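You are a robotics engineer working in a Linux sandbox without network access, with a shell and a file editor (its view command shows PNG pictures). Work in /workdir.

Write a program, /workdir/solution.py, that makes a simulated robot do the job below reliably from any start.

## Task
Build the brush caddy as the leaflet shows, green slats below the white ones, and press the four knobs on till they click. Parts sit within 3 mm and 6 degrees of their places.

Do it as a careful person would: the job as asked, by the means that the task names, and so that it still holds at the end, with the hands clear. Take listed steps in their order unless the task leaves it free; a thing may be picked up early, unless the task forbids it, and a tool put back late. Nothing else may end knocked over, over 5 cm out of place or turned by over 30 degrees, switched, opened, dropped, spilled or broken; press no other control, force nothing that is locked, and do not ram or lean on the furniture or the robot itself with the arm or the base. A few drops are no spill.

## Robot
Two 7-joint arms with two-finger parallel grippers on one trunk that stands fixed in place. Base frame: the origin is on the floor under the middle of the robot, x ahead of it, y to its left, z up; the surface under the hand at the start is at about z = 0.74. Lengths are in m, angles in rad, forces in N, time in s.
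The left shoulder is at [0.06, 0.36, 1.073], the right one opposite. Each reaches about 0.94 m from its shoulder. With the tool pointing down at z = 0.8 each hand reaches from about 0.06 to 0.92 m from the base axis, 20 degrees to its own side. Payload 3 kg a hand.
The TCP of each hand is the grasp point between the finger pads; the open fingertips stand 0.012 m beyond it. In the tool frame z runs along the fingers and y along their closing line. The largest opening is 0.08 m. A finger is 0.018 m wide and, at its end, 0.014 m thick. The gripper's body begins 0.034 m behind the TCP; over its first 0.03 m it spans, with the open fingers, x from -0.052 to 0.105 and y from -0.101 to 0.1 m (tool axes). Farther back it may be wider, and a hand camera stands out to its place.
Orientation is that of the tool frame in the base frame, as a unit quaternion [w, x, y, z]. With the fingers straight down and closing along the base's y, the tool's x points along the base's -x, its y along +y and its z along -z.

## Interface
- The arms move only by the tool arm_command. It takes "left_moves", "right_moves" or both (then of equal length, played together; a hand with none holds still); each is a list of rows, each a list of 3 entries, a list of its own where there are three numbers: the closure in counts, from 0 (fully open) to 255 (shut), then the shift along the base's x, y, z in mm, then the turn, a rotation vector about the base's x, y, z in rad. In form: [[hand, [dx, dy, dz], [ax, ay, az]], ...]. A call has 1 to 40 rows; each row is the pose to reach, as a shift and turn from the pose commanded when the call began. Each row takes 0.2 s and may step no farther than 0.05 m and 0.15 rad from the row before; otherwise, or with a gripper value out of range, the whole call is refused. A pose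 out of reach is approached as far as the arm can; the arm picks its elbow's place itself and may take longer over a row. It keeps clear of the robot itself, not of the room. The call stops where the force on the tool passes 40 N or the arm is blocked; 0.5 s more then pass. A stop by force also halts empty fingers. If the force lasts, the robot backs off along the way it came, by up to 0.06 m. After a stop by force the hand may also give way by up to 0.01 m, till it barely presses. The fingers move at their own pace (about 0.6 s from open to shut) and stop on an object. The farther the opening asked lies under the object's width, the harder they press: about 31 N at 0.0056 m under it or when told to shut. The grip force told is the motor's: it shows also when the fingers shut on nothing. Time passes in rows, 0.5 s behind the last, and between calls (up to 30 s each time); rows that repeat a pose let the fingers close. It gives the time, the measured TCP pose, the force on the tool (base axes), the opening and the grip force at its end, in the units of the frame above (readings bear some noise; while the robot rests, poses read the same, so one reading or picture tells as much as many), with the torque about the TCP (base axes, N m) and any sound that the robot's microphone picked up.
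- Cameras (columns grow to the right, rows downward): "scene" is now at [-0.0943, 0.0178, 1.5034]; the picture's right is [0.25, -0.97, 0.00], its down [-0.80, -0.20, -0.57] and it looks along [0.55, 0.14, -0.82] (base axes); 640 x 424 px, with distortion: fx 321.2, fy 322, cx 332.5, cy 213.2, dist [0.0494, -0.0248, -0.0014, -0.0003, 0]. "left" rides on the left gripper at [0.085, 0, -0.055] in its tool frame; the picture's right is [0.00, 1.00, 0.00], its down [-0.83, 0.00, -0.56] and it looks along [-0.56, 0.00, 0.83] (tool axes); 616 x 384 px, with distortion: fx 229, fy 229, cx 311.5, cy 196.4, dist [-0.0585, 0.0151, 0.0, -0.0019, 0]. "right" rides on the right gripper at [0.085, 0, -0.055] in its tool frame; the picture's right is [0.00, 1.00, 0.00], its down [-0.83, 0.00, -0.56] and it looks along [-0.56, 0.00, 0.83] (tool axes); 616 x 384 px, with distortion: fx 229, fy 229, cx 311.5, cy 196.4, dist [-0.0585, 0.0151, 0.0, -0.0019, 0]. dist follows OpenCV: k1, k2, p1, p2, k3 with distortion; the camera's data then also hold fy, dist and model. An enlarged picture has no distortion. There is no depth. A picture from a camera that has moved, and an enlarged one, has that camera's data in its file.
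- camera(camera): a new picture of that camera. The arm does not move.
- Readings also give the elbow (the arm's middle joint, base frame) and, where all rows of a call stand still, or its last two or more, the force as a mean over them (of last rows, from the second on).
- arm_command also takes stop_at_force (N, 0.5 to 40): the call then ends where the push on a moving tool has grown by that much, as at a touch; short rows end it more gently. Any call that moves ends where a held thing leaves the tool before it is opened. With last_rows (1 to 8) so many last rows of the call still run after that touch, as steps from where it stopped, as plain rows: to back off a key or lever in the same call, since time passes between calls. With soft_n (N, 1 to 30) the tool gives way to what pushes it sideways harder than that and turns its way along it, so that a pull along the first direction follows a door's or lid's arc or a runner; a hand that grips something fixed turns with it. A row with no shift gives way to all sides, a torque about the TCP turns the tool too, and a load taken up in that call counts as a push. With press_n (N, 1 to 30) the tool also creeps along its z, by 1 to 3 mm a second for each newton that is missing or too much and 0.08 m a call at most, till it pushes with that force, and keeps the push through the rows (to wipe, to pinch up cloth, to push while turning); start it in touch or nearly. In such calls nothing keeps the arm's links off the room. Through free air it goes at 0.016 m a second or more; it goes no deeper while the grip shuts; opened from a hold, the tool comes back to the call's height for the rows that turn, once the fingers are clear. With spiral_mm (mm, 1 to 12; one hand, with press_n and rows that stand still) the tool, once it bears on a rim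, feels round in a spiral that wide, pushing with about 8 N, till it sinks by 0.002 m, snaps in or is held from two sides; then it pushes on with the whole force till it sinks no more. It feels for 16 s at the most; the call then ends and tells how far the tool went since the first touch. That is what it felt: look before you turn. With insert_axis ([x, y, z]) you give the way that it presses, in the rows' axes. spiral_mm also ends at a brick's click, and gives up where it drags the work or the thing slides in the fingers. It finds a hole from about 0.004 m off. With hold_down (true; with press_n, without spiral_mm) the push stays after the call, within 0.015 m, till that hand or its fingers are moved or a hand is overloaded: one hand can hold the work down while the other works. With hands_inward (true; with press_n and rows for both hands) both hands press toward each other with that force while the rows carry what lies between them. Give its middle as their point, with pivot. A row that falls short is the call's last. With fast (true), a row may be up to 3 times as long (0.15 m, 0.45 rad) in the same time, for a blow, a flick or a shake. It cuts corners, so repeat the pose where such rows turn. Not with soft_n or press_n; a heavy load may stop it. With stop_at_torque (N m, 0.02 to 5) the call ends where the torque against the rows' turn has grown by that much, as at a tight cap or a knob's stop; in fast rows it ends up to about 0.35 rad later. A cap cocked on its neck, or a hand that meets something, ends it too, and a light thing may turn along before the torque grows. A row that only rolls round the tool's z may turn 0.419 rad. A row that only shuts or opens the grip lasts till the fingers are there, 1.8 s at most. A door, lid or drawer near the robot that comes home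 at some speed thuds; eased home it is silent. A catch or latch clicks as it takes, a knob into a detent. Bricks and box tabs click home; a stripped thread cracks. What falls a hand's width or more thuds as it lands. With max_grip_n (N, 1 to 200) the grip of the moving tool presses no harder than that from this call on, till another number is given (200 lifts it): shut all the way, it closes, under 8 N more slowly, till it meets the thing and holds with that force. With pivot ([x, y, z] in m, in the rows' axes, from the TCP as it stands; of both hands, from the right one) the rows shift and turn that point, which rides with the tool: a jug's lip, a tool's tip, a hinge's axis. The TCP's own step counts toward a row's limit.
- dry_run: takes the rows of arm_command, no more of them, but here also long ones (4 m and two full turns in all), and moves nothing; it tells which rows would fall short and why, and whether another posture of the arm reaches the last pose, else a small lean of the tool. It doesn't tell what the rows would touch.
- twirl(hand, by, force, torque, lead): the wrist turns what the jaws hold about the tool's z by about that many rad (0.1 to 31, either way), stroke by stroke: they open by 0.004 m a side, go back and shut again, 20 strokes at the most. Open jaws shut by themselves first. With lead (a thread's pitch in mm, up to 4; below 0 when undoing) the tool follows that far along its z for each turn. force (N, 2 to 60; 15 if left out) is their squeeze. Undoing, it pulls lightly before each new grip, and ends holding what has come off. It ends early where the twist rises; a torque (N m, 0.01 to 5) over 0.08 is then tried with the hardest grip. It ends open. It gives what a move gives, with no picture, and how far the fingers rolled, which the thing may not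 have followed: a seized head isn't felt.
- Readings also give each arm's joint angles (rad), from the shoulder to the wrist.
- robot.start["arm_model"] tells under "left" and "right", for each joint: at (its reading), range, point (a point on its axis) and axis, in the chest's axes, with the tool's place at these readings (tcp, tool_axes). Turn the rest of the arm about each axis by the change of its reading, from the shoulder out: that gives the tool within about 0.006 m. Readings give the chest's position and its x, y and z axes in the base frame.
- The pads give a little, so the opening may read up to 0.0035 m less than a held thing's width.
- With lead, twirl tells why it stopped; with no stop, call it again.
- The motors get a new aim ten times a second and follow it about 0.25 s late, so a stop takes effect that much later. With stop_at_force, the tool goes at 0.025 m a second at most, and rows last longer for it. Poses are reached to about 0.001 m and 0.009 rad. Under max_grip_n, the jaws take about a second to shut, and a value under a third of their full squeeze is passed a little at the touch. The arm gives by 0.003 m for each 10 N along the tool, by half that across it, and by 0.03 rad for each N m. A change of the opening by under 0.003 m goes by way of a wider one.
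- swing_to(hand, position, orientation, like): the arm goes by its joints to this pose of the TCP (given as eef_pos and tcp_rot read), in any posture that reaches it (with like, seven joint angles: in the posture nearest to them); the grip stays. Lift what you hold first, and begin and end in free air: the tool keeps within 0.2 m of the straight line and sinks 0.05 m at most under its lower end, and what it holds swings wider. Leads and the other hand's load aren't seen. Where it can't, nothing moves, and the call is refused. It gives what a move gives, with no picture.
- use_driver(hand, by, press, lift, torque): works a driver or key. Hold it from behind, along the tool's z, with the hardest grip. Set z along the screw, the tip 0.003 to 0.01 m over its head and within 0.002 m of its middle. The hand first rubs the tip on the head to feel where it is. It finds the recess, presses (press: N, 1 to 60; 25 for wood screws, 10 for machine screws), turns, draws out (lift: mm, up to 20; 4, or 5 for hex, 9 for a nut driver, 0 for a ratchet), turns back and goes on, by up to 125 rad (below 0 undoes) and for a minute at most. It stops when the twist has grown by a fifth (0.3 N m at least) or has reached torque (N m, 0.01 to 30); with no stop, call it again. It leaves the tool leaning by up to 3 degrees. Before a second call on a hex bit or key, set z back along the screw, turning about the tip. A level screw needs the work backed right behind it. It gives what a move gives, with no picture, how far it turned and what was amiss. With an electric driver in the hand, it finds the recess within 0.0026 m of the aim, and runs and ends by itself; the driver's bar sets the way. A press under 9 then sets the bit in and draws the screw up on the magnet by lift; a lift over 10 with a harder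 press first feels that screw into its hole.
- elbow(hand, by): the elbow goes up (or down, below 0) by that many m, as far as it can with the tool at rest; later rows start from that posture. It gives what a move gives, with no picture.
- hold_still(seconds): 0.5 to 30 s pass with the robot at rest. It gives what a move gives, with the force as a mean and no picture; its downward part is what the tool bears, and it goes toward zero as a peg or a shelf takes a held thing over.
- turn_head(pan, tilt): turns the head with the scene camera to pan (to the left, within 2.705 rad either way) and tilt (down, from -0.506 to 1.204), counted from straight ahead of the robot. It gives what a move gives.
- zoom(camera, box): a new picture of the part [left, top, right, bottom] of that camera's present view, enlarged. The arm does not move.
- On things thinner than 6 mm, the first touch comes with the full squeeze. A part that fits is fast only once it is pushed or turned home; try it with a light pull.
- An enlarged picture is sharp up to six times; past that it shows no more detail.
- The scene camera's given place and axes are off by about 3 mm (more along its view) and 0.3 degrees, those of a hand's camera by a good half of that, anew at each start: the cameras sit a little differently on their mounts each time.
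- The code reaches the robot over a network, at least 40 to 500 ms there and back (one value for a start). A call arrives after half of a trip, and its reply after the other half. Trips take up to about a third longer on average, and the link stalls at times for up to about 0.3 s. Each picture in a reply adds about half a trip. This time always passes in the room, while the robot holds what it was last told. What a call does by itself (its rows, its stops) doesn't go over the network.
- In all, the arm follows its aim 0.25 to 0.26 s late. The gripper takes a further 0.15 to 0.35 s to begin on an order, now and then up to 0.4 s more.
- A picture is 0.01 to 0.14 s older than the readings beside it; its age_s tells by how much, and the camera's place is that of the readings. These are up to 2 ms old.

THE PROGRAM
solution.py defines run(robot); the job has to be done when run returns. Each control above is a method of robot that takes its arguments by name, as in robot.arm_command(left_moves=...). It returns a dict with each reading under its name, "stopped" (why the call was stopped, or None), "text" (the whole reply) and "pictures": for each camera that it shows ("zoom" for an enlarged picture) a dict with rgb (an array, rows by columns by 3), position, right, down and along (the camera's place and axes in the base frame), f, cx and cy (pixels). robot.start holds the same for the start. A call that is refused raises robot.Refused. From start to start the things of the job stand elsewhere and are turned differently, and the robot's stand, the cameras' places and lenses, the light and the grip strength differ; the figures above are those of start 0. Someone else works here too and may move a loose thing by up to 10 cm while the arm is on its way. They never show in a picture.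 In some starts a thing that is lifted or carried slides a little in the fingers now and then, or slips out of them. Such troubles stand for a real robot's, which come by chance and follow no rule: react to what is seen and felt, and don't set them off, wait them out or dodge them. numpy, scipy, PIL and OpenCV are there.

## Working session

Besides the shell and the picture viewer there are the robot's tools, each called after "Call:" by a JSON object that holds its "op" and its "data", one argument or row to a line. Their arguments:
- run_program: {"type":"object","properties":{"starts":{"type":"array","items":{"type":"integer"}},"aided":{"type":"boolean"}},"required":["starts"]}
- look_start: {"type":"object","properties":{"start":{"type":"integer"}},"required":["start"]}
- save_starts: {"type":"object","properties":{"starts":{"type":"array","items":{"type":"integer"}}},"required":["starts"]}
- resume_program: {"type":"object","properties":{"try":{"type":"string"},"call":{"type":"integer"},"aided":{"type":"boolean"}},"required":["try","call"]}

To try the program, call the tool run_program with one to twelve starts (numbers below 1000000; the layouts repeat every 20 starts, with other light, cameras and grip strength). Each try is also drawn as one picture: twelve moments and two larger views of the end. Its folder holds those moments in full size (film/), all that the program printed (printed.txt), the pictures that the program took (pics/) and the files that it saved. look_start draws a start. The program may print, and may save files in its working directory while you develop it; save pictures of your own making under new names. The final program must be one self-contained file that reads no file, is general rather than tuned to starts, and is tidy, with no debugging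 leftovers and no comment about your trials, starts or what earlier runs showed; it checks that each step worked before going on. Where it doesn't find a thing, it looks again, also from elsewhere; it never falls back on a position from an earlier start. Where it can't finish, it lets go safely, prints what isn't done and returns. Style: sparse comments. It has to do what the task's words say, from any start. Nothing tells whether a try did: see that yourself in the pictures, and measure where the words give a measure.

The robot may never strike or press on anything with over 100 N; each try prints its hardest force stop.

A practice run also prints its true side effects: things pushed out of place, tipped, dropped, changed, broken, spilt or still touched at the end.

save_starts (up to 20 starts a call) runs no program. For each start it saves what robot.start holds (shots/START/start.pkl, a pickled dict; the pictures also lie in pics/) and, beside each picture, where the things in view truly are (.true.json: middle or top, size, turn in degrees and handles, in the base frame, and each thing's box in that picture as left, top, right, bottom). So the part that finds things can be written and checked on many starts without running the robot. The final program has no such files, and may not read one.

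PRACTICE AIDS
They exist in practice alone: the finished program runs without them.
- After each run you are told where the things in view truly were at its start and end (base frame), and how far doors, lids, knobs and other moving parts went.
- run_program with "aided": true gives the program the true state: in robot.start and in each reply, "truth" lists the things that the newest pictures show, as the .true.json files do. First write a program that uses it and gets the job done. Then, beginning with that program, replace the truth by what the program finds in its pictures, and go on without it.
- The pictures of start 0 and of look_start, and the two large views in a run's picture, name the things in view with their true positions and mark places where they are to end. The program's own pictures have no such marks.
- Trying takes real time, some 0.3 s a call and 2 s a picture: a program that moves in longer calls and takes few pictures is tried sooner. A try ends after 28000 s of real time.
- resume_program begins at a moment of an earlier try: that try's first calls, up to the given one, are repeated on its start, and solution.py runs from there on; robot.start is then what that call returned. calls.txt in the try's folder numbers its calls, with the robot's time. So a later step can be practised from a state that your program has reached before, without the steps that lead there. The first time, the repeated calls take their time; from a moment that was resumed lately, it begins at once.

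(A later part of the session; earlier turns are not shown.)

```bash
cd /workdir; sed -n 294,594p src/70_job.py
```

```text
                thing.T = start
            elif thing.fit < SURE and thing.shape is not LEAFLET:
                note("  doubtful", thing, thing.centre(), thing.fit)
                doubtful.append(thing)
        steady = [t for t in self.things if t not in doubtful]
        self.search(views, doubtful)
        for knob in [t for t in self.things if t.shape is KNOB and t not in steady]:
            self.examine(knob)
        self.lost = [t for t in self.lost if is_lacking(t, self.things)]
        note("  missing", [(s.name, c, n) for s, c, n in lacking(self.things)])
        for slot, thing in itertools.product(self.open_slots(), self.loose()):
            if slot.shape is not KNOB and slot.holds(thing, self.floor):
                note("  adopted", thing)
                slot.thing, thing.T = thing, self.floor.T @ slot.T

    def search(self, views, doubtful):
        """Looks closely at one likely place after another till all things are surely known."""
        sure, visited = [t for t in self.things if t not in doubtful], []
        places = [t.centre() for t in self.lost + doubtful if t.shape in GRIPS]
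        while lacking(sure):
            if places:
                visited.append(places[0])
                views = views + self.inspect(places[0])
                for shape, colour, _ in lacking(sure, PARTS):
                    sure += hunt(nearest(views, np.r_[places[0][:2], TABLE + 0.03]), shape, colour, sure)
            found = identify(views, lacking(sure), sure) if lacking(sure) else []
            sure += [t for t in found if t.fit > SURE or t.shape not in GRIPS]
            note("  found", places[:1], *(f"{t} {t.centre().round(3)} {t.T[2, :3].round(2)} {t.fit:.2f};" for t in {*sure, *found} if t not in self.things))
            self.things = list(sure)
            for thing in sorted(found + doubtful, key=lambda t: -t.fit):
                if thing not in sure and thing.fit > 0.3 and is_lacking(thing, self.things) and not clash(thing, self.things):
                    self.things.append(thing)
            scan = Scan(views)
            scan.explain(self.things)
            places += [t.centre() for t in self.things if t not in sure]
            for _, colour, _ in lacking(self.things, PARTS):
                places += [P for P in scan.traces(colour) if inward(self.outline, P) > -0.15] + [self.floor.centre()]
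            places = [P for P in places if all(np.linalg.norm((P - Q)[:2]) > 0.07 for Q in visited)]
            if not places or len(visited) > 6 or not lacking(sure, PARTS):
                return

    def spot(self, hand, thing, margin=0.025):
        """Fits a loose thing and its neighbours to a close view."""
        views, start = [self.picture(hand, around([thing], margin))], thing.T

        def fit(thing, tries):
            loose = np.array([0.005, 0.005, 0, 0, 0, 0.2 * (thing.shape is not KNOB)])
            return best_fit(views, thing, self.things, np.eye(3), loose, [(thing.T, TIGHT, 0), *tries])

        share = fit(thing, [(start, WIDE, 0.02)])
        if share < 0.8 and margin > 0.01:
            share = fit(thing, [(shifted(start, (x, y, 0)), WIDE, 0.08) for x, y in itertools.product(np.arange(-16, 17, 8) * MM, repeat=2)])
        if thing.shape is POST and margin > 0.01:
            find_grooves(views, thing, self.things)
            share = fit(thing, [])
        colour = support(views, [thing], self.things, np.eye(3), FLAT)[1]
        note("  spot", thing, share, colour, delta(start, thing.T))
        if share < 0.5 or colour < 0.35:
            self.lose(thing)
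            raise Trouble(f"the {thing} is not where it was")
        for other in self.unheld() if margin > 0.01 else ():
            if other not in (thing, *self.caddy()) and other.shape is not LEAFLET and other.hull().gap(thing.hull()) < 0.025:
                start = other.T
                if fit(other, [(start, WIDE[1:], 0.03)]) < 0.65:
                    other.T = start
                note("    beside", other, delta(start, other.T))

    def move_caddy(self, T):
        change = T @ inv(self.floor.T)
        for thing in self.caddy():
            thing.T = change @ thing.T

    def caddy_fit(self, views, T, reaches=WIDE):
        self.move_caddy(T)
        refine(views, self.caddy(), self.things, np.eye(3), np.array([0.003, 0.003, 0, 0, 0, 0.02]) * reaches[0] / 4, reaches)
        edges, colour = support(views, self.caddy(), self.things, np.eye(3), FLAT)
        note("  caddy", delta(T, self.floor.T), edges, colour)
        return edges, self.floor.T

    def track_caddy(self, view):
        start = self.floor.T
        if self.caddy_fit([view], start)[0] < 0.35 and self.caddy_fit([view], start, (10, 7, *WIDE))[0] < 0.25:
            self.move_caddy(start)
            raise Trouble("the caddy is not where it was")

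    def find_caddy(self, views):
        scan, start = Scan(views), self.floor.T
        fits = [self.caddy_fit(nearest(views, self.floor.centre()), start)]
        for guess in scan.candidates(FLOOR, "wood", [], 3) if fits[0][0] < 0.45 else ():
            T = min(guess.T @ FLOOR.same, key=lambda T: apart(T, start)[1])
            fits.append(self.caddy_fit(nearest(views, guess.centre()), T, (10, 7, *WIDE)))
        edges, T = max(fits, key=lambda fit: fit[0])
        self.move_caddy(T)
        if edges < 0.2:
            raise Trouble("the caddy is not in sight")

    def register(self, view):
        """Corrects the place of a view's camera so that it sees the caddy where that is known to be."""
        known = self.floor.T
        refine([view], self.caddy(), self.things, np.eye(3), np.array([0.002, 0.002, 0.001, 0.003, 0.003, 0.005]))
        note("  register", delta(known, self.floor.T))
        view.told = known @ inv(self.floor.T) @ view.told
        self.move_caddy(known)

    def gauge(self, views, hand, thorough=False):
        """How the part seems to be held, and how much better that fits the pictures than the way it was taken."""
        (thing, before), tool = self.held[hand], self.rig.pose(hand)
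        seen, turning = Thing(thing.shape, thing.colour.replace("white", "shade"), thing.T), thing.shape is not KNOB
        things = [seen, *self.unheld()]
        steady = share = best_fit(views, seen, things, tool[:3, :3], np.array([0.4, 0.4, 0.4, 3, 3, 3]) * MM, [(tool @ before, TIGHT[1:], 0)])
        if thorough or steady < 0.85:
            slips = itertools.product((0, -6, 6), [0], (0, -5, 6, 12, 18), [0], (0, -140, 140, -280, 280)[:5 if turning else 1], [0])
            tries = [(tool @ nudge(np.array(d) * MM) @ before, WIDE, 0.04 * any(d)) for d in slips]
            loose = np.array([4, 0.6, 4, 5 * turning, 80 * turning, 5 * turning]) * MM
            share = best_fit(views, seen, things, tool[:3, :3], loose, [(tool @ before, TIGHT, 0), *tries])
        note("  held", len(views), delta(np.eye(4), inv(tool) @ seen.T @ inv(before)), steady, share, "SLID" * int(share > steady + 0.15))
        if share < 0.4 and not all(hulls(self.unheld()).hide(thing.centre()[None], view.T[:3, 3]) for view in views):
            raise Trouble(f"the {thing} does not show in the {hand} hand")
        return (inv(tool) @ seen.T, share - steady) if share > 0.55 else (before, 0)

    def regauge(self, views, hand, thorough=False):
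        G, gain = self.gauge(views, hand, thorough)
        if thorough or gain > CLEARLY:
            self.held[hand] = self.held[hand][0], G
        self.carry()


# ---------------------------------------------------------------- handling parts

WIGGLES = np.array([(2.2, 0.9), (-2.2, 2.2), (3.5, -2.8)]) * MM


class Handler(Watcher):
    def close_on(self, hand, thing, grip, width):
        self.rig.jaws(hand, 0)
        off = inv(self.rig.pose(hand)) @ thing.T @ grip
        note("  closed", self.rig.width(hand) / MM, self.rig.force(hand), delta(np.eye(4), off))
        if not -4.5 * MM < self.rig.width(hand) - width < 2 * MM:
            self.rig.jaws(hand, width + 2 * SPARE)
            raise Trouble(f"the grip on the {thing} failed")
        self.held[hand] = thing, nudge(np.r_[off[:3, 3] * [1, 0, 1], rotvec(off[:3, :3]) * Y]) @ inv(grip)

    def let_go(self, hand, way=Z):
        del self.held[hand]
        self.rig.jaws(hand, self.rig.width(hand) + 7 * MM)
        self.back_off(hand, 0.035, way)

    def open(self, hand, opening):
        self.back_off(hand)
        if counts(opening) != self.rig.closure[hand]:
            self.rig.jaws(hand, opening)

    def hover(self, hand, thing, grip, opening):
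        """Brings the hand over a grip on a loose thing; tells whether that lies as the plan took it to."""
        planned = thing.T
        self.park(OTHER[hand])
        self.open(hand, opening)
        self.travel(hand, self.clear_of(hand, thing.T @ grip, 0.045))
        self.spot(hand, thing)
        far, angle = apart(planned, thing.T)
        column = shifted(thing.T @ grip, np.outer((0, 0.02), Z))
        return far < 3 * MM and angle < 6 * DEG and clearance(column, opening, obstacles(self.things, [thing])).min() > 0.8 * MM

    def pick(self, hand, thing, grip, width):
        if not self.hover(hand, thing, grip, width + 2 * SPARE):
            return
        if not self.ease(hand, thing.T @ grip, pace=2.5 * MM) and apart(self.rig.pose(hand), thing.T @ grip)[0] > 3 * MM:
            raise Trouble(f"something is in the way at the {thing}")
        planned = thing.T
        self.spot(hand, thing, 0.005)
        if apart(planned, thing.T)[1] > 10 * DEG:
            return self.back_off(hand, 0.045)
        if apart(self.rig.pose(hand), thing.T @ grip)[0] > 1.2 * MM:
            self.ease(hand, thing.T @ grip)
        self.close_on(hand, thing, grip, width)
        self.back_off(hand, 0.03)

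    def drag(self, thing, part, legs):
        """Slides a part over the table with the fingertips on top of it."""
        for hand, touch, goal in legs:
            grip = inv(part) @ touch
            if not self.hover(hand, thing, grip, PRESSING):
                return
            for _ in range(7):
                rest = line(thing.T @ inv(part), goal, 5 * MM, 0.04)
                far, angle = apart(thing.T @ inv(part), goal)
                if far < 2.5 * MM and angle < 2 * DEG:
                    break
                if not self.ease(hand, shifted(thing.T @ grip, 4 * MM * Z)):
                    raise Trouble(f"something is in the way at the {thing}")
                slope = np.ptp(np.sort(thing.hull().corners()[0, :, 2])[4:])
                if self.ease(hand, shifted(thing.T @ grip, -(4 * MM + slope) * Z), pace=1.5 * MM, guard=3):
                    raise Trouble(f"the {thing} is not under the fingers")
                start, path = thing.T, rest[:12] @ part @ inv(thing.T) @ self.rig.pose(hand)
                stopped = self.rig.follow(hand, path, press_n=3.5, insert_axis=[0, 0, -1])
                note("  stroke", len(path), stopped, self.rig.force(hand), delta(path[-1], self.rig.pose(hand)))
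                self.ease(hand, shifted(self.rig.pose(hand), 0.012 * Z), guard=12)
                trail = line(start, rest[:12][-1] @ part, 4 * MM, 0.05)[::-1]
                views = [self.picture(hand, around([Thing(thing.shape, None, T) for T in trail], 0.01))]
                best_fit(views, thing, self.things, np.eye(3), np.array([0.01, 0.01, 0, 0, 0, 0.3]),
                         [(T, (6, *WIDE), 0.005 * k) for k, T in enumerate(trail)])
                fit = settle_on(views, thing, self.things, TIGHT, 0.002)
                note("  dragged", fit, delta(trail[0], thing.T))
                if stopped or fit < 0.35:
                    raise Trouble(f"the {thing} did not slide as it should")
            self.back_off(hand, 0.03)

    def tow(self, hand, part, k, shift):
        """Moves the caddy over the table by a grip on one of its parts."""
        grip, opening = GRIPS[part.shape].T[k], GRIPS[part.shape].width[k] + 2 * SPARE
        self.park(OTHER[hand])
        self.open(hand, opening)
        self.travel(hand, self.clear_of(hand, part.T @ grip, 0.03))
        self.track_caddy(self.picture(hand))
        if not self.ease(hand, part.T @ grip, pace=2.5 * MM):
            raise Trouble("something is in the way at the caddy")
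        self.rig.jaws(hand, 0)
        start = self.rig.pose(hand)
        self.ease(hand, shift @ start, pace=2.5 * MM, guard=12)
        self.move_caddy(shifted(self.floor.T, (self.rig.pose(hand) - start)[:3, 3] * [1, 1, 0]))
        self.rig.jaws(hand, opening)
        self.back_off(hand, 0.03)
        self.track_caddy(self.picture(hand))

    def set_down(self, hand, coming=()):
        """Puts the held part on a roomy place of the table."""
        thing, G = self.held[hand]
        shape, room = thing.shape, obstacles([*self.things, *coming], [thing])
        rests = [turn(Z, yaw) @ rest for rest in rests_from(shape, G) for yaw in range(0, 360, 30)]
        low, high = self.outline.min(0), self.outline.max(0)
        spots = np.stack(np.meshgrid(np.arange(low[0], high[0], 0.025), np.arange(low[1], high[1], 0.025), TABLE), -1).reshape(-1, 3)
        places = shifted(np.array(rests)[:, None], spots[inward(self.outline, spots) > 0]).reshape(-1, 4, 4)
        places = places[inward(self.outline, apply(places, shape.tips)).min(1) > 0]
        cost = (tight(shape.hull.at(places).gap(room), 0.012, 0.03) + 3 * self.hazard(places[:, :3, 3])
                + np.linalg.norm(places[:, :2, 3] - thing.T[:2, 3], axis=1) * 8)
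        order, opening = np.argsort(cost)[:3000], self.rig.width(hand) + 0.01
        places, cost = places[order], cost[order]
        tools = places @ inv(G)
        tools = shifted(tools, np.maximum(TABLE + MM - fingers(opening).at(tools).lowest(), 0)[:, None] * Z)
        cost += tight(clearance(tools, opening, room), 4 * MM, 10 * MM)
        order = np.argsort(cost)[:600]
        cost = cost[order] + strain(self.arms[hand], tools[order], room)
        self.back_off(hand)
        for k in order[np.argsort(cost)[:min(10, (cost < NEVER / 2).sum())]]:
            above = self.clear_of(hand, tools[k], 0.03)
            if self.route(hand, above):
                note("SET DOWN", thing, places[k][:3, 3])
                self.travel(hand, above)
                self.ease(hand, shifted(tools[k], 4 * MM * Z))
                self.ease(hand, shifted(tools[k], -3 * MM * Z), pace=1.5 * MM, guard=3)
                thing.T = places[k]
                self.let_go(hand)
                return self.examine(thing) if shape is KNOB else self.spot(hand, thing)
        self.ease(hand, shifted(self.rig.pose(hand), (TABLE - self.body(hand).at(self.rig.pose(hand)).lowest()) * Z), pace=2 * MM, guard=3)
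        self.let_go(hand)
        self.lose(thing)
        raise Trouble(f"there was no good place to put the {thing} down")

    def hand_over(self, giver, grip, width):
        taker = OTHER[giver]
        thing, G = self.held[giver]
        cost, T = meeting(self.arms, thing.shape, {giver: inv(G)[None], taker: grip[None]}, self.unheld(), self.hazard)
        note("  meeting", cost, T[0, :3, 3])
        if cost[0] > NEVER / 2:
            raise Trouble(f"the hands cannot pass the {thing}")
        self.park(taker)
        self.travel(giver, T[0] @ inv(G))
        self.open(taker, width + 2 * SPARE)
        self.travel(taker, self.clear_of(taker, thing.T @ grip, 0.06, -(thing.T @ grip)[:3, 2]))
        for back in (0.03, 0):
            self.regauge([self.picture(h, around([thing], 0.01)) for h in HANDS], giver)
            goal = thing.T @ grip
            if gripper(width + 2 * SPARE).at(goal).gap(gripper(self.rig.width(giver) + 2 * SPARE).at(self.rig.pose(giver))) < 1 * MM:
                return self.back_off(taker, 0.01, -goal[:3, 2])
            if not self.ease(taker, goal @ frame([0, 0, -back]), goal[:3, 2]):
                self.back_off(taker, 0.01, -goal[:3, 2])
                raise Trouble(f"the hands touched while passing the {thing}")
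        try:
            self.close_on(taker, thing, grip, width)
        except Trouble:
            self.back_off(taker, 0.01, -goal[:3, 2])
            raise
        self.let_go(giver, -self.rig.pose(giver)[:3, 2])
        self.park(giver)

    def take_aim(self, hand, helped):
        """Measures the caddy and checks the held part, if need be also from the side with the other hand's camera."""
        thing, other, own = self.held[hand][0], OTHER[hand], self.picture(hand)
        self.track_caddy(own)
        if helped or self.gauge([own], hand)[1] > CLEARLY:
            across = bearing(self.rig.pose(hand)[:3, 1]) + 90 * (thing.shape is KNOB)
            points = np.concatenate([apply(thing.T, thing.shape.faces[::5, 0]), around([self.floor], 0.005)[:8]])
            side = self.glance(other, points, 0.27, [across, across + 180], 25, self.caddy() + [thing])
            if side:
                self.register(side)
            self.regauge([own, side] if side else [own], hand, thorough=bool(side))

    def wiggle(self, hand, slot, size):
        """Circles under light pressure, so that the part finds its way past a rim."""
        a = np.arange(8) * np.pi / 4
        loop = np.vstack([np.column_stack([np.cos(a), np.sin(a)]) * size, [0, 0]]) @ (self.floor.T @ slot.T)[:3, :2].T
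```

```bash
cd /workdir; cat src/60_plan.py; cat src/50_arm.py
```

```text
# ---------------------------------------------------------------- grips and plans

SPARE = 3.5 * MM
BERTH = 18 * MM
NEVER = 1e6


class Grips:
    """All ways to hold a shape: tool frames in its frame. Grips of one kind differ only by a symmetry."""

    def __init__(self, shape, ways):
        T, width, cost = map(np.array, zip(*ways))
        n = len(shape.same)
        self.shape, self.ways, self.kinds = shape, ways, len(T)
        self.T = (shape.same[:, None] @ T).reshape(-1, 4, 4)
        self.width, self.cost = np.tile(width * MM, n), np.tile(cost, n).astype(float)
        self.kind = np.tile(np.arange(len(T)), n)
        self.give = np.zeros(len(self.T))

    @staticmethod
    def fitting(shape, ways):
        return Grips(shape, [w for w in ways if gripper(w[1] * MM + 2 * SPARE).at(w[0]).gap(shape.hull) > 2 * MM])

    def besides(self, T):
        """These grips with, as the first, one that a hand already has."""
        grips = Grips(self.shape, [(T, self.width[self.nearest(T)] / MM, 0), *self.ways])
        grips.give[grips.kind == 0] = 1.5 * MM
        return grips

    def nearest(self, T):
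        return (np.abs(self.T - T)[:, :3] * [1, 1, 1, 20]).sum((1, 2)).argmin()

    def beside(self, k, others):
        """Clearance between a hand at grip k and a second one that comes to one of the other grips."""
        backs = frame([[0, 0, 0], [0, 0, -0.03]])
        first = Boxes.join([gripper(self.width[k] + 2 * SPARE).at(self.T[k] @ back) for back in backs])
        gap = np.zeros(len(others))
        for w in np.unique(self.width[others]):
            some = self.width[others] == w
            gap[some] = gripper(w + 2 * SPARE).at(self.T[others[some]] @ backs[:, None]).gap(first, 0.015).min(0)
        return gap


def way(basis, x, z, lean, width, cost):
    """A grip from above, closing along y, in the given basis of the part's frame."""
    return basis @ frame([x * MM, 0, z * MM]) @ turn(Y, lean) @ frame(R=DOWN), width, cost + (lean / 25) ** 2


def tips(lean):
    return 12 * np.cos(lean * DEG) + 8 * abs(np.sin(lean * DEG)) + 2


def board_grips(shape, basis, reach, height, pitch):
    offsets = np.linspace(-reach, reach, 2 * round(reach / pitch) + 1)
    ways = [way(basis, x, height / 2 - 4, lean, 12, (x / 35) ** 2) for x in offsets for lean in range(-30, 31, 10)]
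    ways += [way(basis, s * (reach + out), height / 2 - 7, s * lean, 12, out / 2)
             for s in (-1, 1) for out in (4, 10) for lean in (0, 15, 40, 50, 60, 68) if out < lean]
    ways += [way(basis, s * (reach + 6), height / 2 - 4, s * lean, 12, (reach / 35) ** 2 + 2) for s in (-1, 1) for lean in (-15, 0)]
    ways += [way(basis @ turn(X, 90), x, tips(lean) - 6, lean, height, (x / 55) ** 2)
             for x in offsets for lean in range(-40, 41, 10)]
    return Grips.fitting(shape, ways)


def post_grips():
    ways = [way(turn(Z, yaw), 0, 35.5, lean, 30, 0) for yaw in range(0, 360, 90) for lean in range(-30, 31, 15)]
    ways += [way(turn(Z, yaw), 0, z, lean, 30, cost - (lean / 25) ** 2) for yaw in range(0, 360, 90) for z in (30, 10)
             for lean, cost in ((45, 4), (-45, 4), (60, 5), (-60, 5), (90, 3), (-90, 3))]
    return Grips.fitting(POST, ways)


def handle_grips():
    ways = [way(np.eye(4), x, 146, lean, 12, (x / 12) ** 2) for x in range(-30, 31, 15) for lean in range(-30, 31, 15)]
    ways += [way(turn(X, side), x, 0, lean, 16.5, 3) for side in (90, -90) for x in (-22, 0, 22) for lean in (-20, 0, 20)]
    return Grips.fitting(HANDLE, [(shifted(T, 143.7 * MM * Z - T[:3, 2] * 8 * MM) if w != 12 else T, w, c) for T, w, c in ways])


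def knob_grips():
    """Grips for an upright knob, grips that also take it from lying on its side, and any others."""
    ways = [way(np.eye(4), 0, tips(lean) - 9, lean, 24, 0) for lean in range(-42, 43, 14)]
    ways += [way(np.eye(4), s * 4, tips(lean) - 9, s * lean, 24, 1) for s in (-1, 1) for lean in (42, 49, 56)]
    ways += [way(turn(Y, s * lean), 0, 5, 0, 24, 3 + lean / 30) for s in (-1, 1) for lean in range(68, 181, 15)]
    return Grips(KNOB, ways)


GRIPS = {POST: post_grips(), HANDLE: handle_grips(), RAIL: board_grips(RAIL, turn(X, 90), 60, 30, 10),
         LONG: board_grips(LONG, np.eye(4), 64, 35, 11), SHORT: board_grips(SHORT, np.eye(4), 31, 35, 10),
         KNOB: knob_grips()}


def rests_from(shape, G):
    """How a part that is held so can be left on the table; a knob that cannot be stood up is laid on its side."""
    rests = [rest @ S for rest, _ in shape.rests for S in shape.same[:1 if shape is KNOB else None]]
    others = [turn(Y, lean) @ frame(R=DOWN) @ G for lean in sorted(range(-45, 46, 5), key=abs)]
    other = min(others, key=lambda T: round(abs(T[2, 2]), 2) * (shape is KNOB))
    return [T for T in rests if (T @ inv(G))[2, 2] < (-0.5 if shape is KNOB else -0.3)] or [shape.resting(other)]


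class Slot:
    """A part's place in the floor's frame. entry: how far it slides in; slack: how far it may slide by itself."""

    def __init__(self, shape, colour, place, yaw, entry, slack):
        self.shape, self.colour, self.thing = shape, colour, None
        self.T = frame(np.array(place) * MM) @ turn(Z, yaw)
        self.entry, self.slack = entry * MM, slack * MM

    def holds(self, thing, floor):
        misses = [apart(floor.T @ self.T, T) for T in thing.T @ thing.shape.same]
        return (thing.shape, thing.colour) == (self.shape, self.colour) and any(d < 2.5 * MM and a < 8 * DEG for d, a in misses)

    def __str__(self):
        return str(Thing(self.shape, self.colour, None))


def leaflet_steps():
    corners = [(-PEG_X, -PEG_Y, 0), (PEG_X, -PEG_Y, 90), (PEG_X, PEG_Y, 180), (-PEG_X, PEG_Y, 270)]

    def slats(colour, z):
        return [Slot(shape, colour, (s * x, s * y, z), yaw, POST_TOP - z + 21, POST_TOP - z - 8)
                for shape, x, y, yaw in ((LONG, 0, PEG_Y, 0), (SHORT, PEG_X, 0, 90)) for s in (-1, 1)]

    return [[Slot(POST, "wood", (x, y, DECK + 42.5), yaw, 106, 12) for x, y, yaw in corners],
            slats("green", DECK + 21), slats("white", DECK + 63),
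            [Slot(HANDLE, "wood", (0, 0, 1.5), 0, POST_TOP, 1)],
            [Slot(RAIL, "green", (s * PEG_X, 0, POST_TOP + 6), 90, 21, 3) for s in (-1, 1)],
            [Slot(KNOB, "white", (x, y, POST_TOP + 21), 0, 9, 0) for x, y, _ in corners]]


def tight(gap, least, ample):
    return np.where(gap < least, NEVER, 3 * ramp(gap, ample, least) ** 2)


def obstacles(things, without=()):
    return Boxes.join([hulls(things, without), BASES])


def clearance(tools, opening, room):
    """Free distance round the hand at each pose, the body being given a wider berth than the fingers."""
    body = Boxes.join([WRIST, LENS]).grown(2 * MM).at(tools)
    jaws = fingers(opening).at(tools)
    gap = np.minimum(body.gap(room, 0.01), jaws.gap(room, 0.01))
    gap = np.minimum(gap, body.lowest() - TABLE)
    return np.where(jaws.lowest() < TABLE + 0.8 * MM, -1, gap)


def strain(arm, tools, room):
    """What it costs an arm to be at each pose."""
    if not len(tools):
        return np.zeros(0)
    q, play = arm.solve(tools)
    across = ramp(tools[:, 1, 3] * -np.sign(arm.points[0, 1]), 0.15, 0.5) + 2 * ramp(q[:, 0], 1.05, 1.18) * ramp(q[:, 1], 0.3, 0.5)
    return tight(play, 0.1, 0.4) + tight(limb_room(arm.limbs(q), room), 0, 0.02) + 4 * across


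def access(grips, T, room, spare):
    """What it costs to come to each grip on a part at T from straight above."""
    tools = T @ grips.T
    cost = grips.cost + NEVER * (tools[:, 2, 2] > -0.3)
    for w in np.unique(grips.width):
        some = np.flatnonzero((grips.width == w) & (cost < NEVER))
        if len(some):
            column = shifted(tools[some], np.array([0, 0.02, 0.05, 0.1])[:, None, None] * Z)
            cost[some] += tight(clearance(column, w + 2 * spare, room).min(0) + grips.give[some], 1.2 * MM, 8 * MM)
    return cost


def reached(arms, cost, tools, room, rise):
    some = np.flatnonzero(cost < NEVER)
    out = {h: cost.copy() for h in HANDS}
    for h in HANDS:
        out[h][some] += np.maximum(*(strain(arms[h], shifted(tools[some], Z * up), room) for up in (0, rise)))
    return out


def covers(upper, thing):
    gaps = thing.shape.hull.at(shifted(thing.T, np.outer((0, 0.01, 0.02, 0.04), Z))).gap(upper.hull())
    return upper is not thing and upper.shape in GRIPS and gaps.min() < min(gaps[0], 0) - 4 * MM


def pick_costs(arms, thing, things):
    """For each hand, the cost of taking the thing by each grip."""
    grips, room = GRIPS[thing.shape], obstacles(things, [thing])
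    pinned = any(covers(t, thing) for t in things)
    return reached(arms, access(grips, thing.T, room, SPARE) + NEVER * pinned, thing.T @ grips.T, room, 0.1)


class Seating:
    """The cost of putting a part into a slot by each grip, and how far above its seat it is then let go."""

    def __init__(self, arms, grips, slot, floor, things, doubt):
        self.grips, self.slot, room = grips, slot, obstacles(things)
        shorts = np.array([s for s in (0, 3, 6, 10, 14, 19, 24, 32, 42, 52) if s * MM <= slot.slack]) * MM
        costs = np.array([access(self.grips, shifted(floor.T @ slot.T, s * Z), room, 3 * MM) + s / (8 * MM) for s in shorts])
        self.short = shorts[costs.argmin(0)]
        tools = floor.T @ slot.T @ self.grips.T
        self.cost = {h: c + doubt(h, tools) for h, c in reached(arms, costs.min(0), tools, room, slot.entry + 0.03).items()}
        self.ends = {h: c.reshape(-1, self.grips.kinds).min(0)[self.grips.kind] for h, c in self.cost.items()}

    def grip_like(self, hand, k):
        return np.where(self.grips.kind == self.grips.kind[k], self.cost[hand], np.inf).argmin()


def meeting(arms, shape, held, things, hazard=None):
    """For pairs of grips, one for each hand: the cost of passing the part between them, and its pose then."""
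    left, right = held["left"], held["right"]
    middle = (left + right)[:, :3, 3] / 2
    across = unit((left - right)[:, :3, 3] - 0.2 * (left - right)[:, :3, 2])
    ahead = unit(np.cross((left + right)[:, :3, 2] + 0.01 * left[:, :3, 0], across))
    basis = inv(frame(middle, np.stack([ahead, across, np.cross(ahead, across)], -1)))
    spots = itertools.product((0.28, 0.35, 0.42, 0.5), (-0.2, -0.1, 0, 0.1, 0.2), (0.9, 0.95, 1.0)) if hazard else [(0.42, 0, 1.0)]
    grid = np.array([(*p, yaw, pitch) for p in spots for yaw in (-20, 0, 20) for pitch in (0, 20, 40)])
    T = frame(grid[:, :3], Rotation.from_euler("ZY", grid[:, 3:], degrees=True).as_matrix())[:, None] @ basis
    room = obstacles(things)
    cost = np.abs(grid[:, 3:]).sum(1) / 80 + (grid[:, 2] - 0.9) * 8 + np.abs(grid[:, 1]) * 2 + (6 * hazard(grid) if hazard else 0)
    cost = cost[:, None] + tight(shape.hull.at(T).gap(room), 0.025, 0.03)
    limbs = {}
    for back, h in itertools.product((0.09, 0), HANDS):
        tools = (T @ held[h] @ frame([0, 0, -back])).reshape(-1, 4, 4)
        more = tight(gripper(0.05).at(tools).gap(room), 0.025, 0.03) + strain(arms[h], tools, room) / 2
        cost += more.reshape(cost.shape)
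        limbs[h] = arms[h].limbs(arms[h].solve(tools)[0])
    cost += tight(limb_gap(*limbs.values()), 0.01, 0.05).reshape(cost.shape)
    return cost.min(0), T[cost.argmin(0), np.arange(len(left))]


def passes(arms, grips, hand, starts, ends, things, many):
    """The likeliest passes from this hand to the other: their costs and the two grips."""
    usable, pairs = np.flatnonzero(ends < NEVER / 2), []
    for k in np.argsort(starts)[:30]:
        if starts[k] < NEVER / 2 and len(usable):
            cost = starts[k] + ends[usable] + tight(grips.beside(k, usable) + grips.give[k], 4 * MM, 12 * MM) + 6
            cost += 3 * ramp(grips.T[usable, :3, 2] @ grips.T[k, :3, 2], 0, -1)
            pairs += [(cost[j], k, usable[j]) for j in np.argsort(cost)[:many] if cost[j] < NEVER / 2]
    if not pairs:
        return []
    cost, k, j = map(np.array, zip(*sorted(pairs)[:80]))
    cost += meeting(arms, grips.shape, {hand: grips.T[k], OTHER[hand]: grips.T[j]}, things)[0]
    return sorted(p for p in zip(cost, k, j) if p[0] < NEVER / 2)


def relay(arms, grips, hand, starts, ends, things, depth):
    """The cheapest way from a grip of this hand to one that seats the part: its cost and each hand with its grip."""
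    other = OTHER[hand]
    k = (starts + ends[hand]).argmin()
    best = starts[k] + ends[hand][k], [(hand, k)]
    if depth and best[0] > starts.min() + ends[other].min() + 8:
        for cost, k, j in passes(arms, grips, hand, starts, ends[other], things, 8)[:1]:
            best = min(best, (cost, [(hand, k), (other, j)]))
    if depth > 1 and best[0] > NEVER / 2 > ends[hand].min():
        first = {}
        for cost, k, j in passes(arms, grips, hand, starts, grips.cost / 8, things, 40):
            first.setdefault(j, (cost, k))
        middle = np.array([first.get(j, (NEVER,))[0] for j in range(len(starts))])
        for cost, j, last in passes(arms, grips, other, middle, ends[hand], things, 8)[:1]:
            best = cost, [(hand, first[j][1]), (other, j), (hand, last)]
    return best


# ---------------------------------------------------------------- arms

class Trouble(Exception):
    pass


class Refusal(Trouble):
    pass


FAULTS = Trouble, ValueError, LookupError


def skew(v):
    return np.cross(np.eye(3), v)


def yaw_of(R):
    """The tool's turn about the vertical, its lean aside."""
    tilt = unit(np.cross(-Z, R[..., 2])) * np.arccos(np.clip(-R[..., 2:, 2], -1, 1))
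    flat = rot(-tilt) @ R @ DOWN
    return np.arctan2(flat[..., 1, 0], flat[..., 0, 0])


class Arm:
    EASY = np.array([0, 0, 0, 2.0, 0, 1.2, 0])
    PULL = np.array([0, 0, 0.5, 0, 0.1, 0, 0])
    SWIVEL = np.array([0, 0, 0, 0, 0, 0, 0.12])  # the wrist's turn that the elbow can make up for
    ALONG = np.array([0.3, 0.65, 1, 1.25, 1.5, 1.75, 1.75, 2, 2, 3])
    ASIDE = np.array([0, 0, 0, 0, 0, -0.06, 0.06, -0.06, 0.06, 0])
    GIRTH = np.array([0.1, 0.1, 0.12, 0.1, 0.1, 0.065, 0.065, 0.07, 0.07, 0.07])

    def __init__(self, model, chest, axes):
        self.at, self.range = np.array(model["at"]), np.array(model["range"])
        self.points = apply(chest, np.array(model["point"]))
        self.axes = np.array(model["axis"]) @ chest[:3, :3].T
        self.tool = frame(apply(chest, np.array([model["tcp"]]))[0], axes)
        self.pan, self.roll = np.sign(self.axes[0, 2]), np.sign(self.axes[6] @ axes[:, 2])

    def forward(self, q):
        T, points, axes = np.tile(np.eye(4), (len(q), 1, 1)), [], []
        for p, a, angle in zip(self.points, self.axes, (q - self.at).T[..., None, None]):
            points.append(T[:, :3, :3] @ p + T[:, :3, 3])
            axes.append(T[:, :3, :3] @ a)
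            K = skew(unit(a))
            R = np.eye(3) + np.sin(angle) * K + (1 - np.cos(angle)) * (K @ K)
            T = T @ frame(p - R @ p, R)
        return T @ self.tool, np.stack(points, 1), np.stack(axes, 1)

    def limbs(self, q):
        """Middles of balls, GIRTH in radius, that fill the arm from the shoulder to the wrist."""
        tool, points, axes = self.forward(q)
        chain = np.stack([points[:, 1], points[:, 3], points[:, 4], tool[:, :3, 3] - 0.21 * tool[:, :3, 2]], 1)
        return np.maximum(1 - np.abs(self.ALONG[:, None] - np.arange(4)), 0) @ chain + self.ASIDE[:, None] * axes[:, None, 5]

    def heading(self, T):
        wrist = T[..., :3, 3] - 0.2 * T[..., :3, 2] - self.points[0]
        return np.arctan2(wrist[..., 1], wrist[..., 0])

    def solve(self, T):
        """Joint angles for the poses, and by how much each stays inside the joints' ranges."""
        low, high = self.range.T
        middle = self.range[6].mean()
        q = np.tile(self.EASY, (len(T), 1))
        q[:, 0] = self.pan * self.heading(T)
        q[:, 6] = self.roll * (self.heading(T) - yaw_of(T[:, :3, :3]))
        for _ in range(18):
            tool, points, axes = self.forward(q)
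            miss = np.hstack([T[:, :3, 3] - tool[:, :3, 3],
                              0.3 * rotvec(T[:, :3, :3] @ np.swapaxes(tool[:, :3, :3], 1, 2))])
            Jt = np.concatenate([np.cross(axes, tool[:, None, :3, 3] - points), 0.3 * axes], 2)
            J = np.swapaxes(Jt, 1, 2)
            wish = self.PULL * (self.EASY - q)
            step = wish + (Jt @ np.linalg.solve(J @ Jt + 2e-4 * np.eye(6), miss[..., None] - J @ wish[..., None]))[..., 0]
            q += step / np.maximum(np.abs(step).max(1, keepdims=True) / 0.4, 1)
            q[:, :6] = np.clip(q[:, :6], low[:6], high[:6])
        q[:, 6] = (q[:, 6] - middle + np.pi) % (2 * np.pi) + middle - np.pi
        room = (np.minimum(q - np.maximum(low, [-2, -2, -2, 0.45, -2, 0.15, -9]), high - q) + self.SWIVEL).min(1)
        return q, np.where(np.linalg.norm(miss, axis=1) < 2 * MM, room, -1)


def limb_gap(a, b):
    return (np.linalg.norm(a[:, :, None] - b[:, None], axis=3) - Arm.GIRTH[:, None] - Arm.GIRTH).min((1, 2))


def limb_room(limbs, room):
    """Free distance between the forearm and the table or the boxes."""
    balls = limbs[:, 3:]
    free = np.minimum(room.distance(balls.reshape(-1, 3)).reshape(balls.shape[:2]), balls[..., 2] - TABLE)
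    return (free - Arm.GIRTH[3:]).min(1)


def line(A, B, pace, swing=0.03):
    far, angle = apart(A, B)
    n = int(np.ceil(max(far / pace, angle / swing, 1)))
    share = np.arange(1, n + 1)[:, None] / n
    return frame(A[:3, 3] + share * (B - A)[:3, 3], rot(share * rotvec(B[:3, :3] @ A[:3, :3].T)) @ A[:3, :3])


def between(a, b, step):
    return np.linspace(a, b, int(np.abs(b - a).max() / step) + 3)


def counts(opening):
    return int(np.clip(round(255 * (1 - opening / 0.08)), 0, 255))


class Rig:
    """The robot: its readings, plain moves and pictures."""

    def __init__(self, robot):
        self.robot, self.read, self.settled, self.heard = robot, dict(robot.start), True, ""
        self.closure = {h: counts(self.width(h)) for h in HANDS}
        self.bias = {h: np.eye(4) for h in HANDS}
        self.mounts = {h: np.eye(4) for h in HANDS}
        self.scatter = {h: np.zeros(3) for h in HANDS}
        self.lens = {h: robot.start["pictures"][h] for h in HANDS}
        chest = frame(self.read["chest position"], np.array(self.read["chest axes"]).T)
        self.arms = {h: Arm(self.read["arm_model"][h], chest, self.pose(h)[:3, :3]) for h in HANDS}

    def reading(self, hand):
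        w, *v = self.read[f"{hand}_tcp_rot"]
        return frame(self.read[f"{hand}_eef_pos"], Rotation.from_quat([*v, w]).as_matrix())

    def pose(self, hand):
        return self.reading(hand) @ self.bias[hand]

    def posture(self, hand):
        return np.array(self.read[f"{hand}_joint angles"])

    def limbs(self, hand):
        return self.arms[hand].limbs(self.posture(hand)[None])

    def width(self, hand):
        return self.read[f"{hand}_grip_width"]

    def force(self, hand):
        return np.array(self.read[f"{hand}_wrist_force"])

    def call(self, control, **arguments):
        try:
            reply = getattr(self.robot, control)(**arguments)
        except self.robot.Refused as refusal:
            raise Refusal(str(refusal)) from refusal
        self.read.update(reply)
        self.heard += str(reply.get("heard", ""))
        self.settled = control == "hold_still"
        return reply["stopped"]

    def follow(self, hand, path, **options):
        """Plays a path from where the hand is; tells why that was stopped, if it was."""
        start, stopped = shifted(self.pose(hand), -self.scatter[hand]), None
        for k in range(0, len(path), 40):
            if not stopped:
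                some = path[k:k + 40]
                shifts, turns = (some - start)[:, :3, 3] / MM, rotvec(some[:, :3, :3] @ start[:3, :3].T)
                rows = [[self.closure[hand], d.tolist(), a.tolist()] for d, a in zip(shifts, turns)]
                stopped, start = self.call("arm_command", **{f"{hand}_moves": rows}, **options), some[-1]
        miss = (self.pose(hand) - path[-1])[:3, 3]  # half of a slow move's miss is chance and must not be corrected
        self.scatter[hand] = miss / 2 * ("soft_n" in options and not stopped and np.linalg.norm(miss) < 1.5 * MM)
        return stopped

    def swing(self, hand, T, start, end, splits=3):
        """Goes to a pose by the joints' way between two postures; where the arm will not, rows keep the tool on that way."""
        *v, w = Rotation.from_matrix(T[:3, :3]).as_quat().tolist()
        self.scatter[hand] = np.zeros(3)
        if np.abs(start - self.posture(hand)).max() < 0.25:
            with contextlib.suppress(Refusal):
                return self.call("swing_to", hand=hand, position=T[:3, 3].tolist(), orientation=[w, *v], like=end.tolist())
            note("  REFUSED", hand, T[:3, 3], splits, end)
            if splits and np.abs(end - start).max() > 0.2:
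                middle = (start + end) / 2
                return (self.swing(hand, self.arms[hand].forward(middle[None])[0][0], start, middle, splits - 1)
                        or self.swing(hand, T, middle, end, splits - 1))
        path = self.arms[hand].forward(between(start, end, 0.03))[0]
        share = np.linspace(0, 1, len(path))[:, None]
        return self.follow(hand, shifted(path, (self.pose(hand) - path[0])[:3, 3] * (1 - share) + (T - path[-1])[:3, 3] * share))

    def jaws(self, hand, opening):
        self.closure[hand] = counts(opening)
        return self.call("arm_command", **{f"{hand}_moves": [[self.closure[hand], [0, 0, 0], [0, 0, 0]]]})

    def settle(self):
        if not self.settled:
            self.call("hold_still", seconds=0.5)

    def picture(self, hand, points=None):
        """A view from the hand's camera, enlarged round the given points."""
        self.settle()
        lens = self.lens[hand]
        size = np.array(lens["rgb"].shape[1::-1], float)
        low, high = np.zeros(2), size
        if points is not None:
            Q = apply(inv(self.pose(hand) @ CAMERA), points)
            uv = np.clip(lens["f"] * Q[:, :2] / np.maximum(Q[:, 2:], 0.01) + [lens["cx"], lens["cy"]], 0, size)
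            half = size / 2 * np.clip(((np.ptp(uv, axis=0) + 16) / size).max(), 0.25, 1)
            middle = np.clip((uv.min(0) + uv.max(0)) / 2, half, size - half)
            low, high = middle - half, middle + half
        shot = self.robot.zoom(camera=hand, box=np.r_[low, high].round().astype(int).tolist())["pictures"]["zoom"]
        other = OTHER[hand]
        view = View(shot, hand, self.mounts, None)
        self.bias[hand] = inv(self.reading(hand)) @ view.told @ inv(CAMERA)
        view.screen = Boxes.join([Boxes.join([WRIST, fingers(self.width(hand)).grown(1.5 * MM)]).at(self.pose(hand)),
                                  gripper(self.width(other)).at(self.pose(other))])
        return view
```

```bash
cd /workdir; cat dev/sim2.py; tail -15 /tmp/sim202.txt | cut -c1-200; echo; tail -12 /tmp/sim211.txt | cut -c1-200; echo; tail -25 /tmp/sim209.txt | cut -c1-200
```

```text
# dry run with parts dropped or moved at random: python3 dev/sim2.py N..
import sys; ARGS=sys.argv[1:]
exec(open('/workdir/dev/sim.py').read().split("if __name__")[0])
def land(job,thing,P,far,tumble):
    room=obstacles(job.things,[thing])
    for _ in range(400):
        sh=thing.shape
        if not tumble: R=turn(Z,rng.normal(0,15))@frame(R=thing.T[:3,:3]); z=thing.T[2,3]
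        elif sh is KNOB:
            tilt=rng.choice([0,27,90,115,141,180]); R=turn(Z,rng.uniform(0,360))@turn(Y,tilt); z=TABLE-apply(R,KNOB.rings)[:,2].min()
        else:
            R=turn(Z,rng.uniform(0,360))@sh.rests[{POST:rng.integers(0,3),RAIL:0}.get(sh,1)][0]; z=TABLE+R[2,3]; R=frame(R=R[:3,:3])
        a=rng.uniform(0,7); d=far*rng.random()**.7
        T=shifted(R,[P[0]+d*np.cos(a),P[1]+d*np.sin(a),z]); T=shifted(T,-(R[:3,:3]@sh.middle)*[1,1,0])
        if sh.hull.at(T).gap(room)>0 and inward(job.outline,T[:3,3])>-0.03: return T
        far+=0.0005
def search(self,views,doubtful):
    for t in self.lost:
        if t not in self.things: t.T=t.true; self.things.append(t); note('  found',t,t.centre(),t.T[2,:3])
Watcher.search=search
_swing=Rig.swing; _spot=Watcher.spot
def swing(self,hand,T,posture,*a):
    if hand in job.held and not hasattr(job.held[hand][0],'seen'):
        t=job.held[hand][0]; t.seen=1
        if rng.random()<(0.5 if t.shape is KNOB else 0.2):
            t.true=land(job,t,t.centre()+rng.random()**2*(T-self.pose(hand))[:3,3],0.06,True); note('INJECT',t); return 'the held thing left the tool'
    return _swing(self,hand,T,posture,*a)
Rig.swing=swing
def spot(self,hand,thing,*a):
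    if not a and not hasattr(thing,'moved') and not rack_of(thing,self.things) and thing.shape is not HANDLE:
        thing.moved=1
        if rng.random()<0.1:
            thing.true=land(self,thing,thing.centre(),0.1,False); note('INJECT move',thing); self.lose(thing); raise Trouble('moved')
    return _spot(self,hand,thing,*a)
Watcher.spot=spot
for arg in ARGS:
    S=int(arg)%20+40; rng=np.random.default_rng(int(arg)); LOG.clear(); ROUTES=[]; BOT=Bot(rec(S)['start']); t0=time.time()
    def identify(views,wanted,known): return [] if known else load(S)
    job=Job(BOT); BOT.arms=job.arms
    try: job.build(); end='DONE'
    except Trouble as e: end='GAVE UP '+str(e)
    except Exception: end=traceback.format_exc()
    open(f'/tmp/sim{arg}.txt','w').write('\n'.join(LOG)); n=lambda w:sum(w in l for l in LOG)
    pickle.dump([(t.shape.name,t.colour,t.T) for t in job.things],open(f'/tmp/end{arg}.pkl','wb'))
    print(arg,end,f"t={BOT.t:.0f} cpu={time.time()-t0:.0f} inject {n('INJECT')} trouble {n('TROUBLE')} meet {n('meeting')} drag {n('DRAG')} down {n('SET DOWN')} shove {n('SHOVE')} oor {n('OUT OF')}",flush=True)
 2296.3   swing right [ 0.45 -0.12  1.09] off 0.00 0.00 dq 0.00
 2298.1   caddy d[-0.  0.  0.] r[-0.  0. -0.] 0.90 0.90
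 2298.1   found knob [0.53 0.16 0.75] [-0.63  0.   -0.78]
 2300.9   swing right [ 0.28 -0.56  1.12] off 0.00 0.00 dq 0.00
 2303.6   swing left [0.55 0.21 0.86] off 0.00 0.00 dq 0.00
 2308.6   swing left [0.52 0.18 0.87] off 0.00 0.00 dq 0.00
 2314.6   swing left [0.5  0.12 0.86] off 0.00 0.00 dq 0.00
 2316.4   missing []
 2316.4 SHIFT knob [0.53 0.16 0.75] 1000000.00
 2319.0   swing left [0.5  0.12 0.94] off 0.00 0.00 dq 0.00
 2322.2   swing left [0.53 0.16 0.89] off 0.00 0.00 dq 0.00
 2324.0   spot knob 0.90 0.90 d[0. 0. 0.] r[-0. -0. -0.]
 2338.2   spot knob 0.90 0.90 d[0. 0. 0.] r[-0. -0. -0.]
 2339.2   closed 23.00 [-0.5 -0.3 -0.5] d[ 0. -0. -0.] r[ 0. -0. -0.]
 2359.0 TROUBLE there was no good place to put the knob down 

 2171.5   swing right [ 0.59 -0.25  0.92] off 0.00 0.00 dq 0.00
 2174.6   swing right [0.71 0.25 0.96] off 0.00 0.00 dq 0.00
 2176.9   swing right [0.49 0.22 0.97] off 0.00 0.00 dq 0.00
 2178.5   swing right [0.49 0.14 0.89] off 0.00 0.00 dq 0.00
 2180.3   caddy d[-0.  0.  0.] r[0. 0. 0.] 0.90 0.90
 2180.3   held 1 d[ 0. -0. -0.] r[ 0. -0. -0.] 0.90 0.90 
 2183.9   caddy d[-0.  0.  0.] r[0. 0. 0.] 0.90 0.90
 2183.9   held 1 d[ 0. -0. -0.] r[ 0. -0. -0.] 0.90 0.90 
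 2185.3   aimed 0 d[0. 0. 0.] r[0. 0. 0.]
 2188.5   down -2.00 of 0.00 [0.  0.1 0.6] [ 0.   -0.01  0.01] 
 2191.1   pressed -2.00 [0.  0.1 0.6] snap
 2196.5   caddy d[-0.  0.  0.] r[0. 0. 0.] 0.90 0.90

 3758.6   swing right [ 0.45 -0.05  1.1 ] off 0.00 0.00 dq 0.00
 3761.8   swing right [ 0.28 -0.56  1.12] off 0.00 0.00 dq 0.00
 3765.4   swing left [0.6  0.16 0.83] off 0.00 0.00 dq 0.00
 3769.9   swing left [0.45 0.05 1.1 ] off 0.00 0.00 dq 0.00
 3772.2   swing left [0.58 0.15 0.83] off 0.00 0.00 dq 0.00
 3775.9   swing left [0.45 0.05 1.1 ] off 0.00 0.00 dq 0.00
 3778.2   swing left [0.58 0.15 0.83] off 0.00 0.00 dq 0.00
 3780.0 SHIFT knob [0.58 0.15 0.75] 1000000.00
 3783.8   swing left [0.28 0.56 1.12] off 0.00 0.00 dq 0.00
 3788.0   swing right [ 0.45 -0.05  1.1 ] off 0.00 0.00 dq 0.00
 3790.6   swing right [0.58 0.15 0.8 ] off 0.00 0.00 dq 0.00
 3792.4   spot knob 0.90 0.90 d[0. 0. 0.] r[-0. -0. -0.]
 3798.8   spot knob 0.90 0.90 d[0. 0. 0.] r[-0. -0. -0.]
 3799.8   closed 23.00 [-0.8  0.3  0.4] d[-0. -0. -0.] r[0. 0. 0.]
 3802.0 SET DOWN knob [0.58 0.15 0.75]
 3803.1   swing right [0.58 0.15 0.86] off 0.00 0.00 dq 0.00
 3809.0   swing right [0.58 0.15 0.86] off 0.00 0.00 dq 0.00
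 3810.1   swing right [0.58 0.15 0.79] off 0.00 0.00 dq 0.00
 3821.1   swing right [ 0.45 -0.05  1.1 ] off 0.00 0.00 dq 0.00
 3824.3   swing right [ 0.28 -0.56  1.12] off 0.00 0.00 dq 0.00
 3827.9   swing left [0.6  0.16 0.83] off 0.00 0.00 dq 0.00
 3832.4   swing left [0.45 0.05 1.1 ] off 0.00 0.00 dq 0.00
 3834.7   swing left [0.58 0.15 0.83] off 0.00 0.00 dq 0.00
 3838.4   swing left [0.45 0.05 1.1 ] off 0.00 0.00 dq 0.00
 3840.7   swing left [0.58 0.15 0.83] off 0.00 0.00 dq 0.00
```

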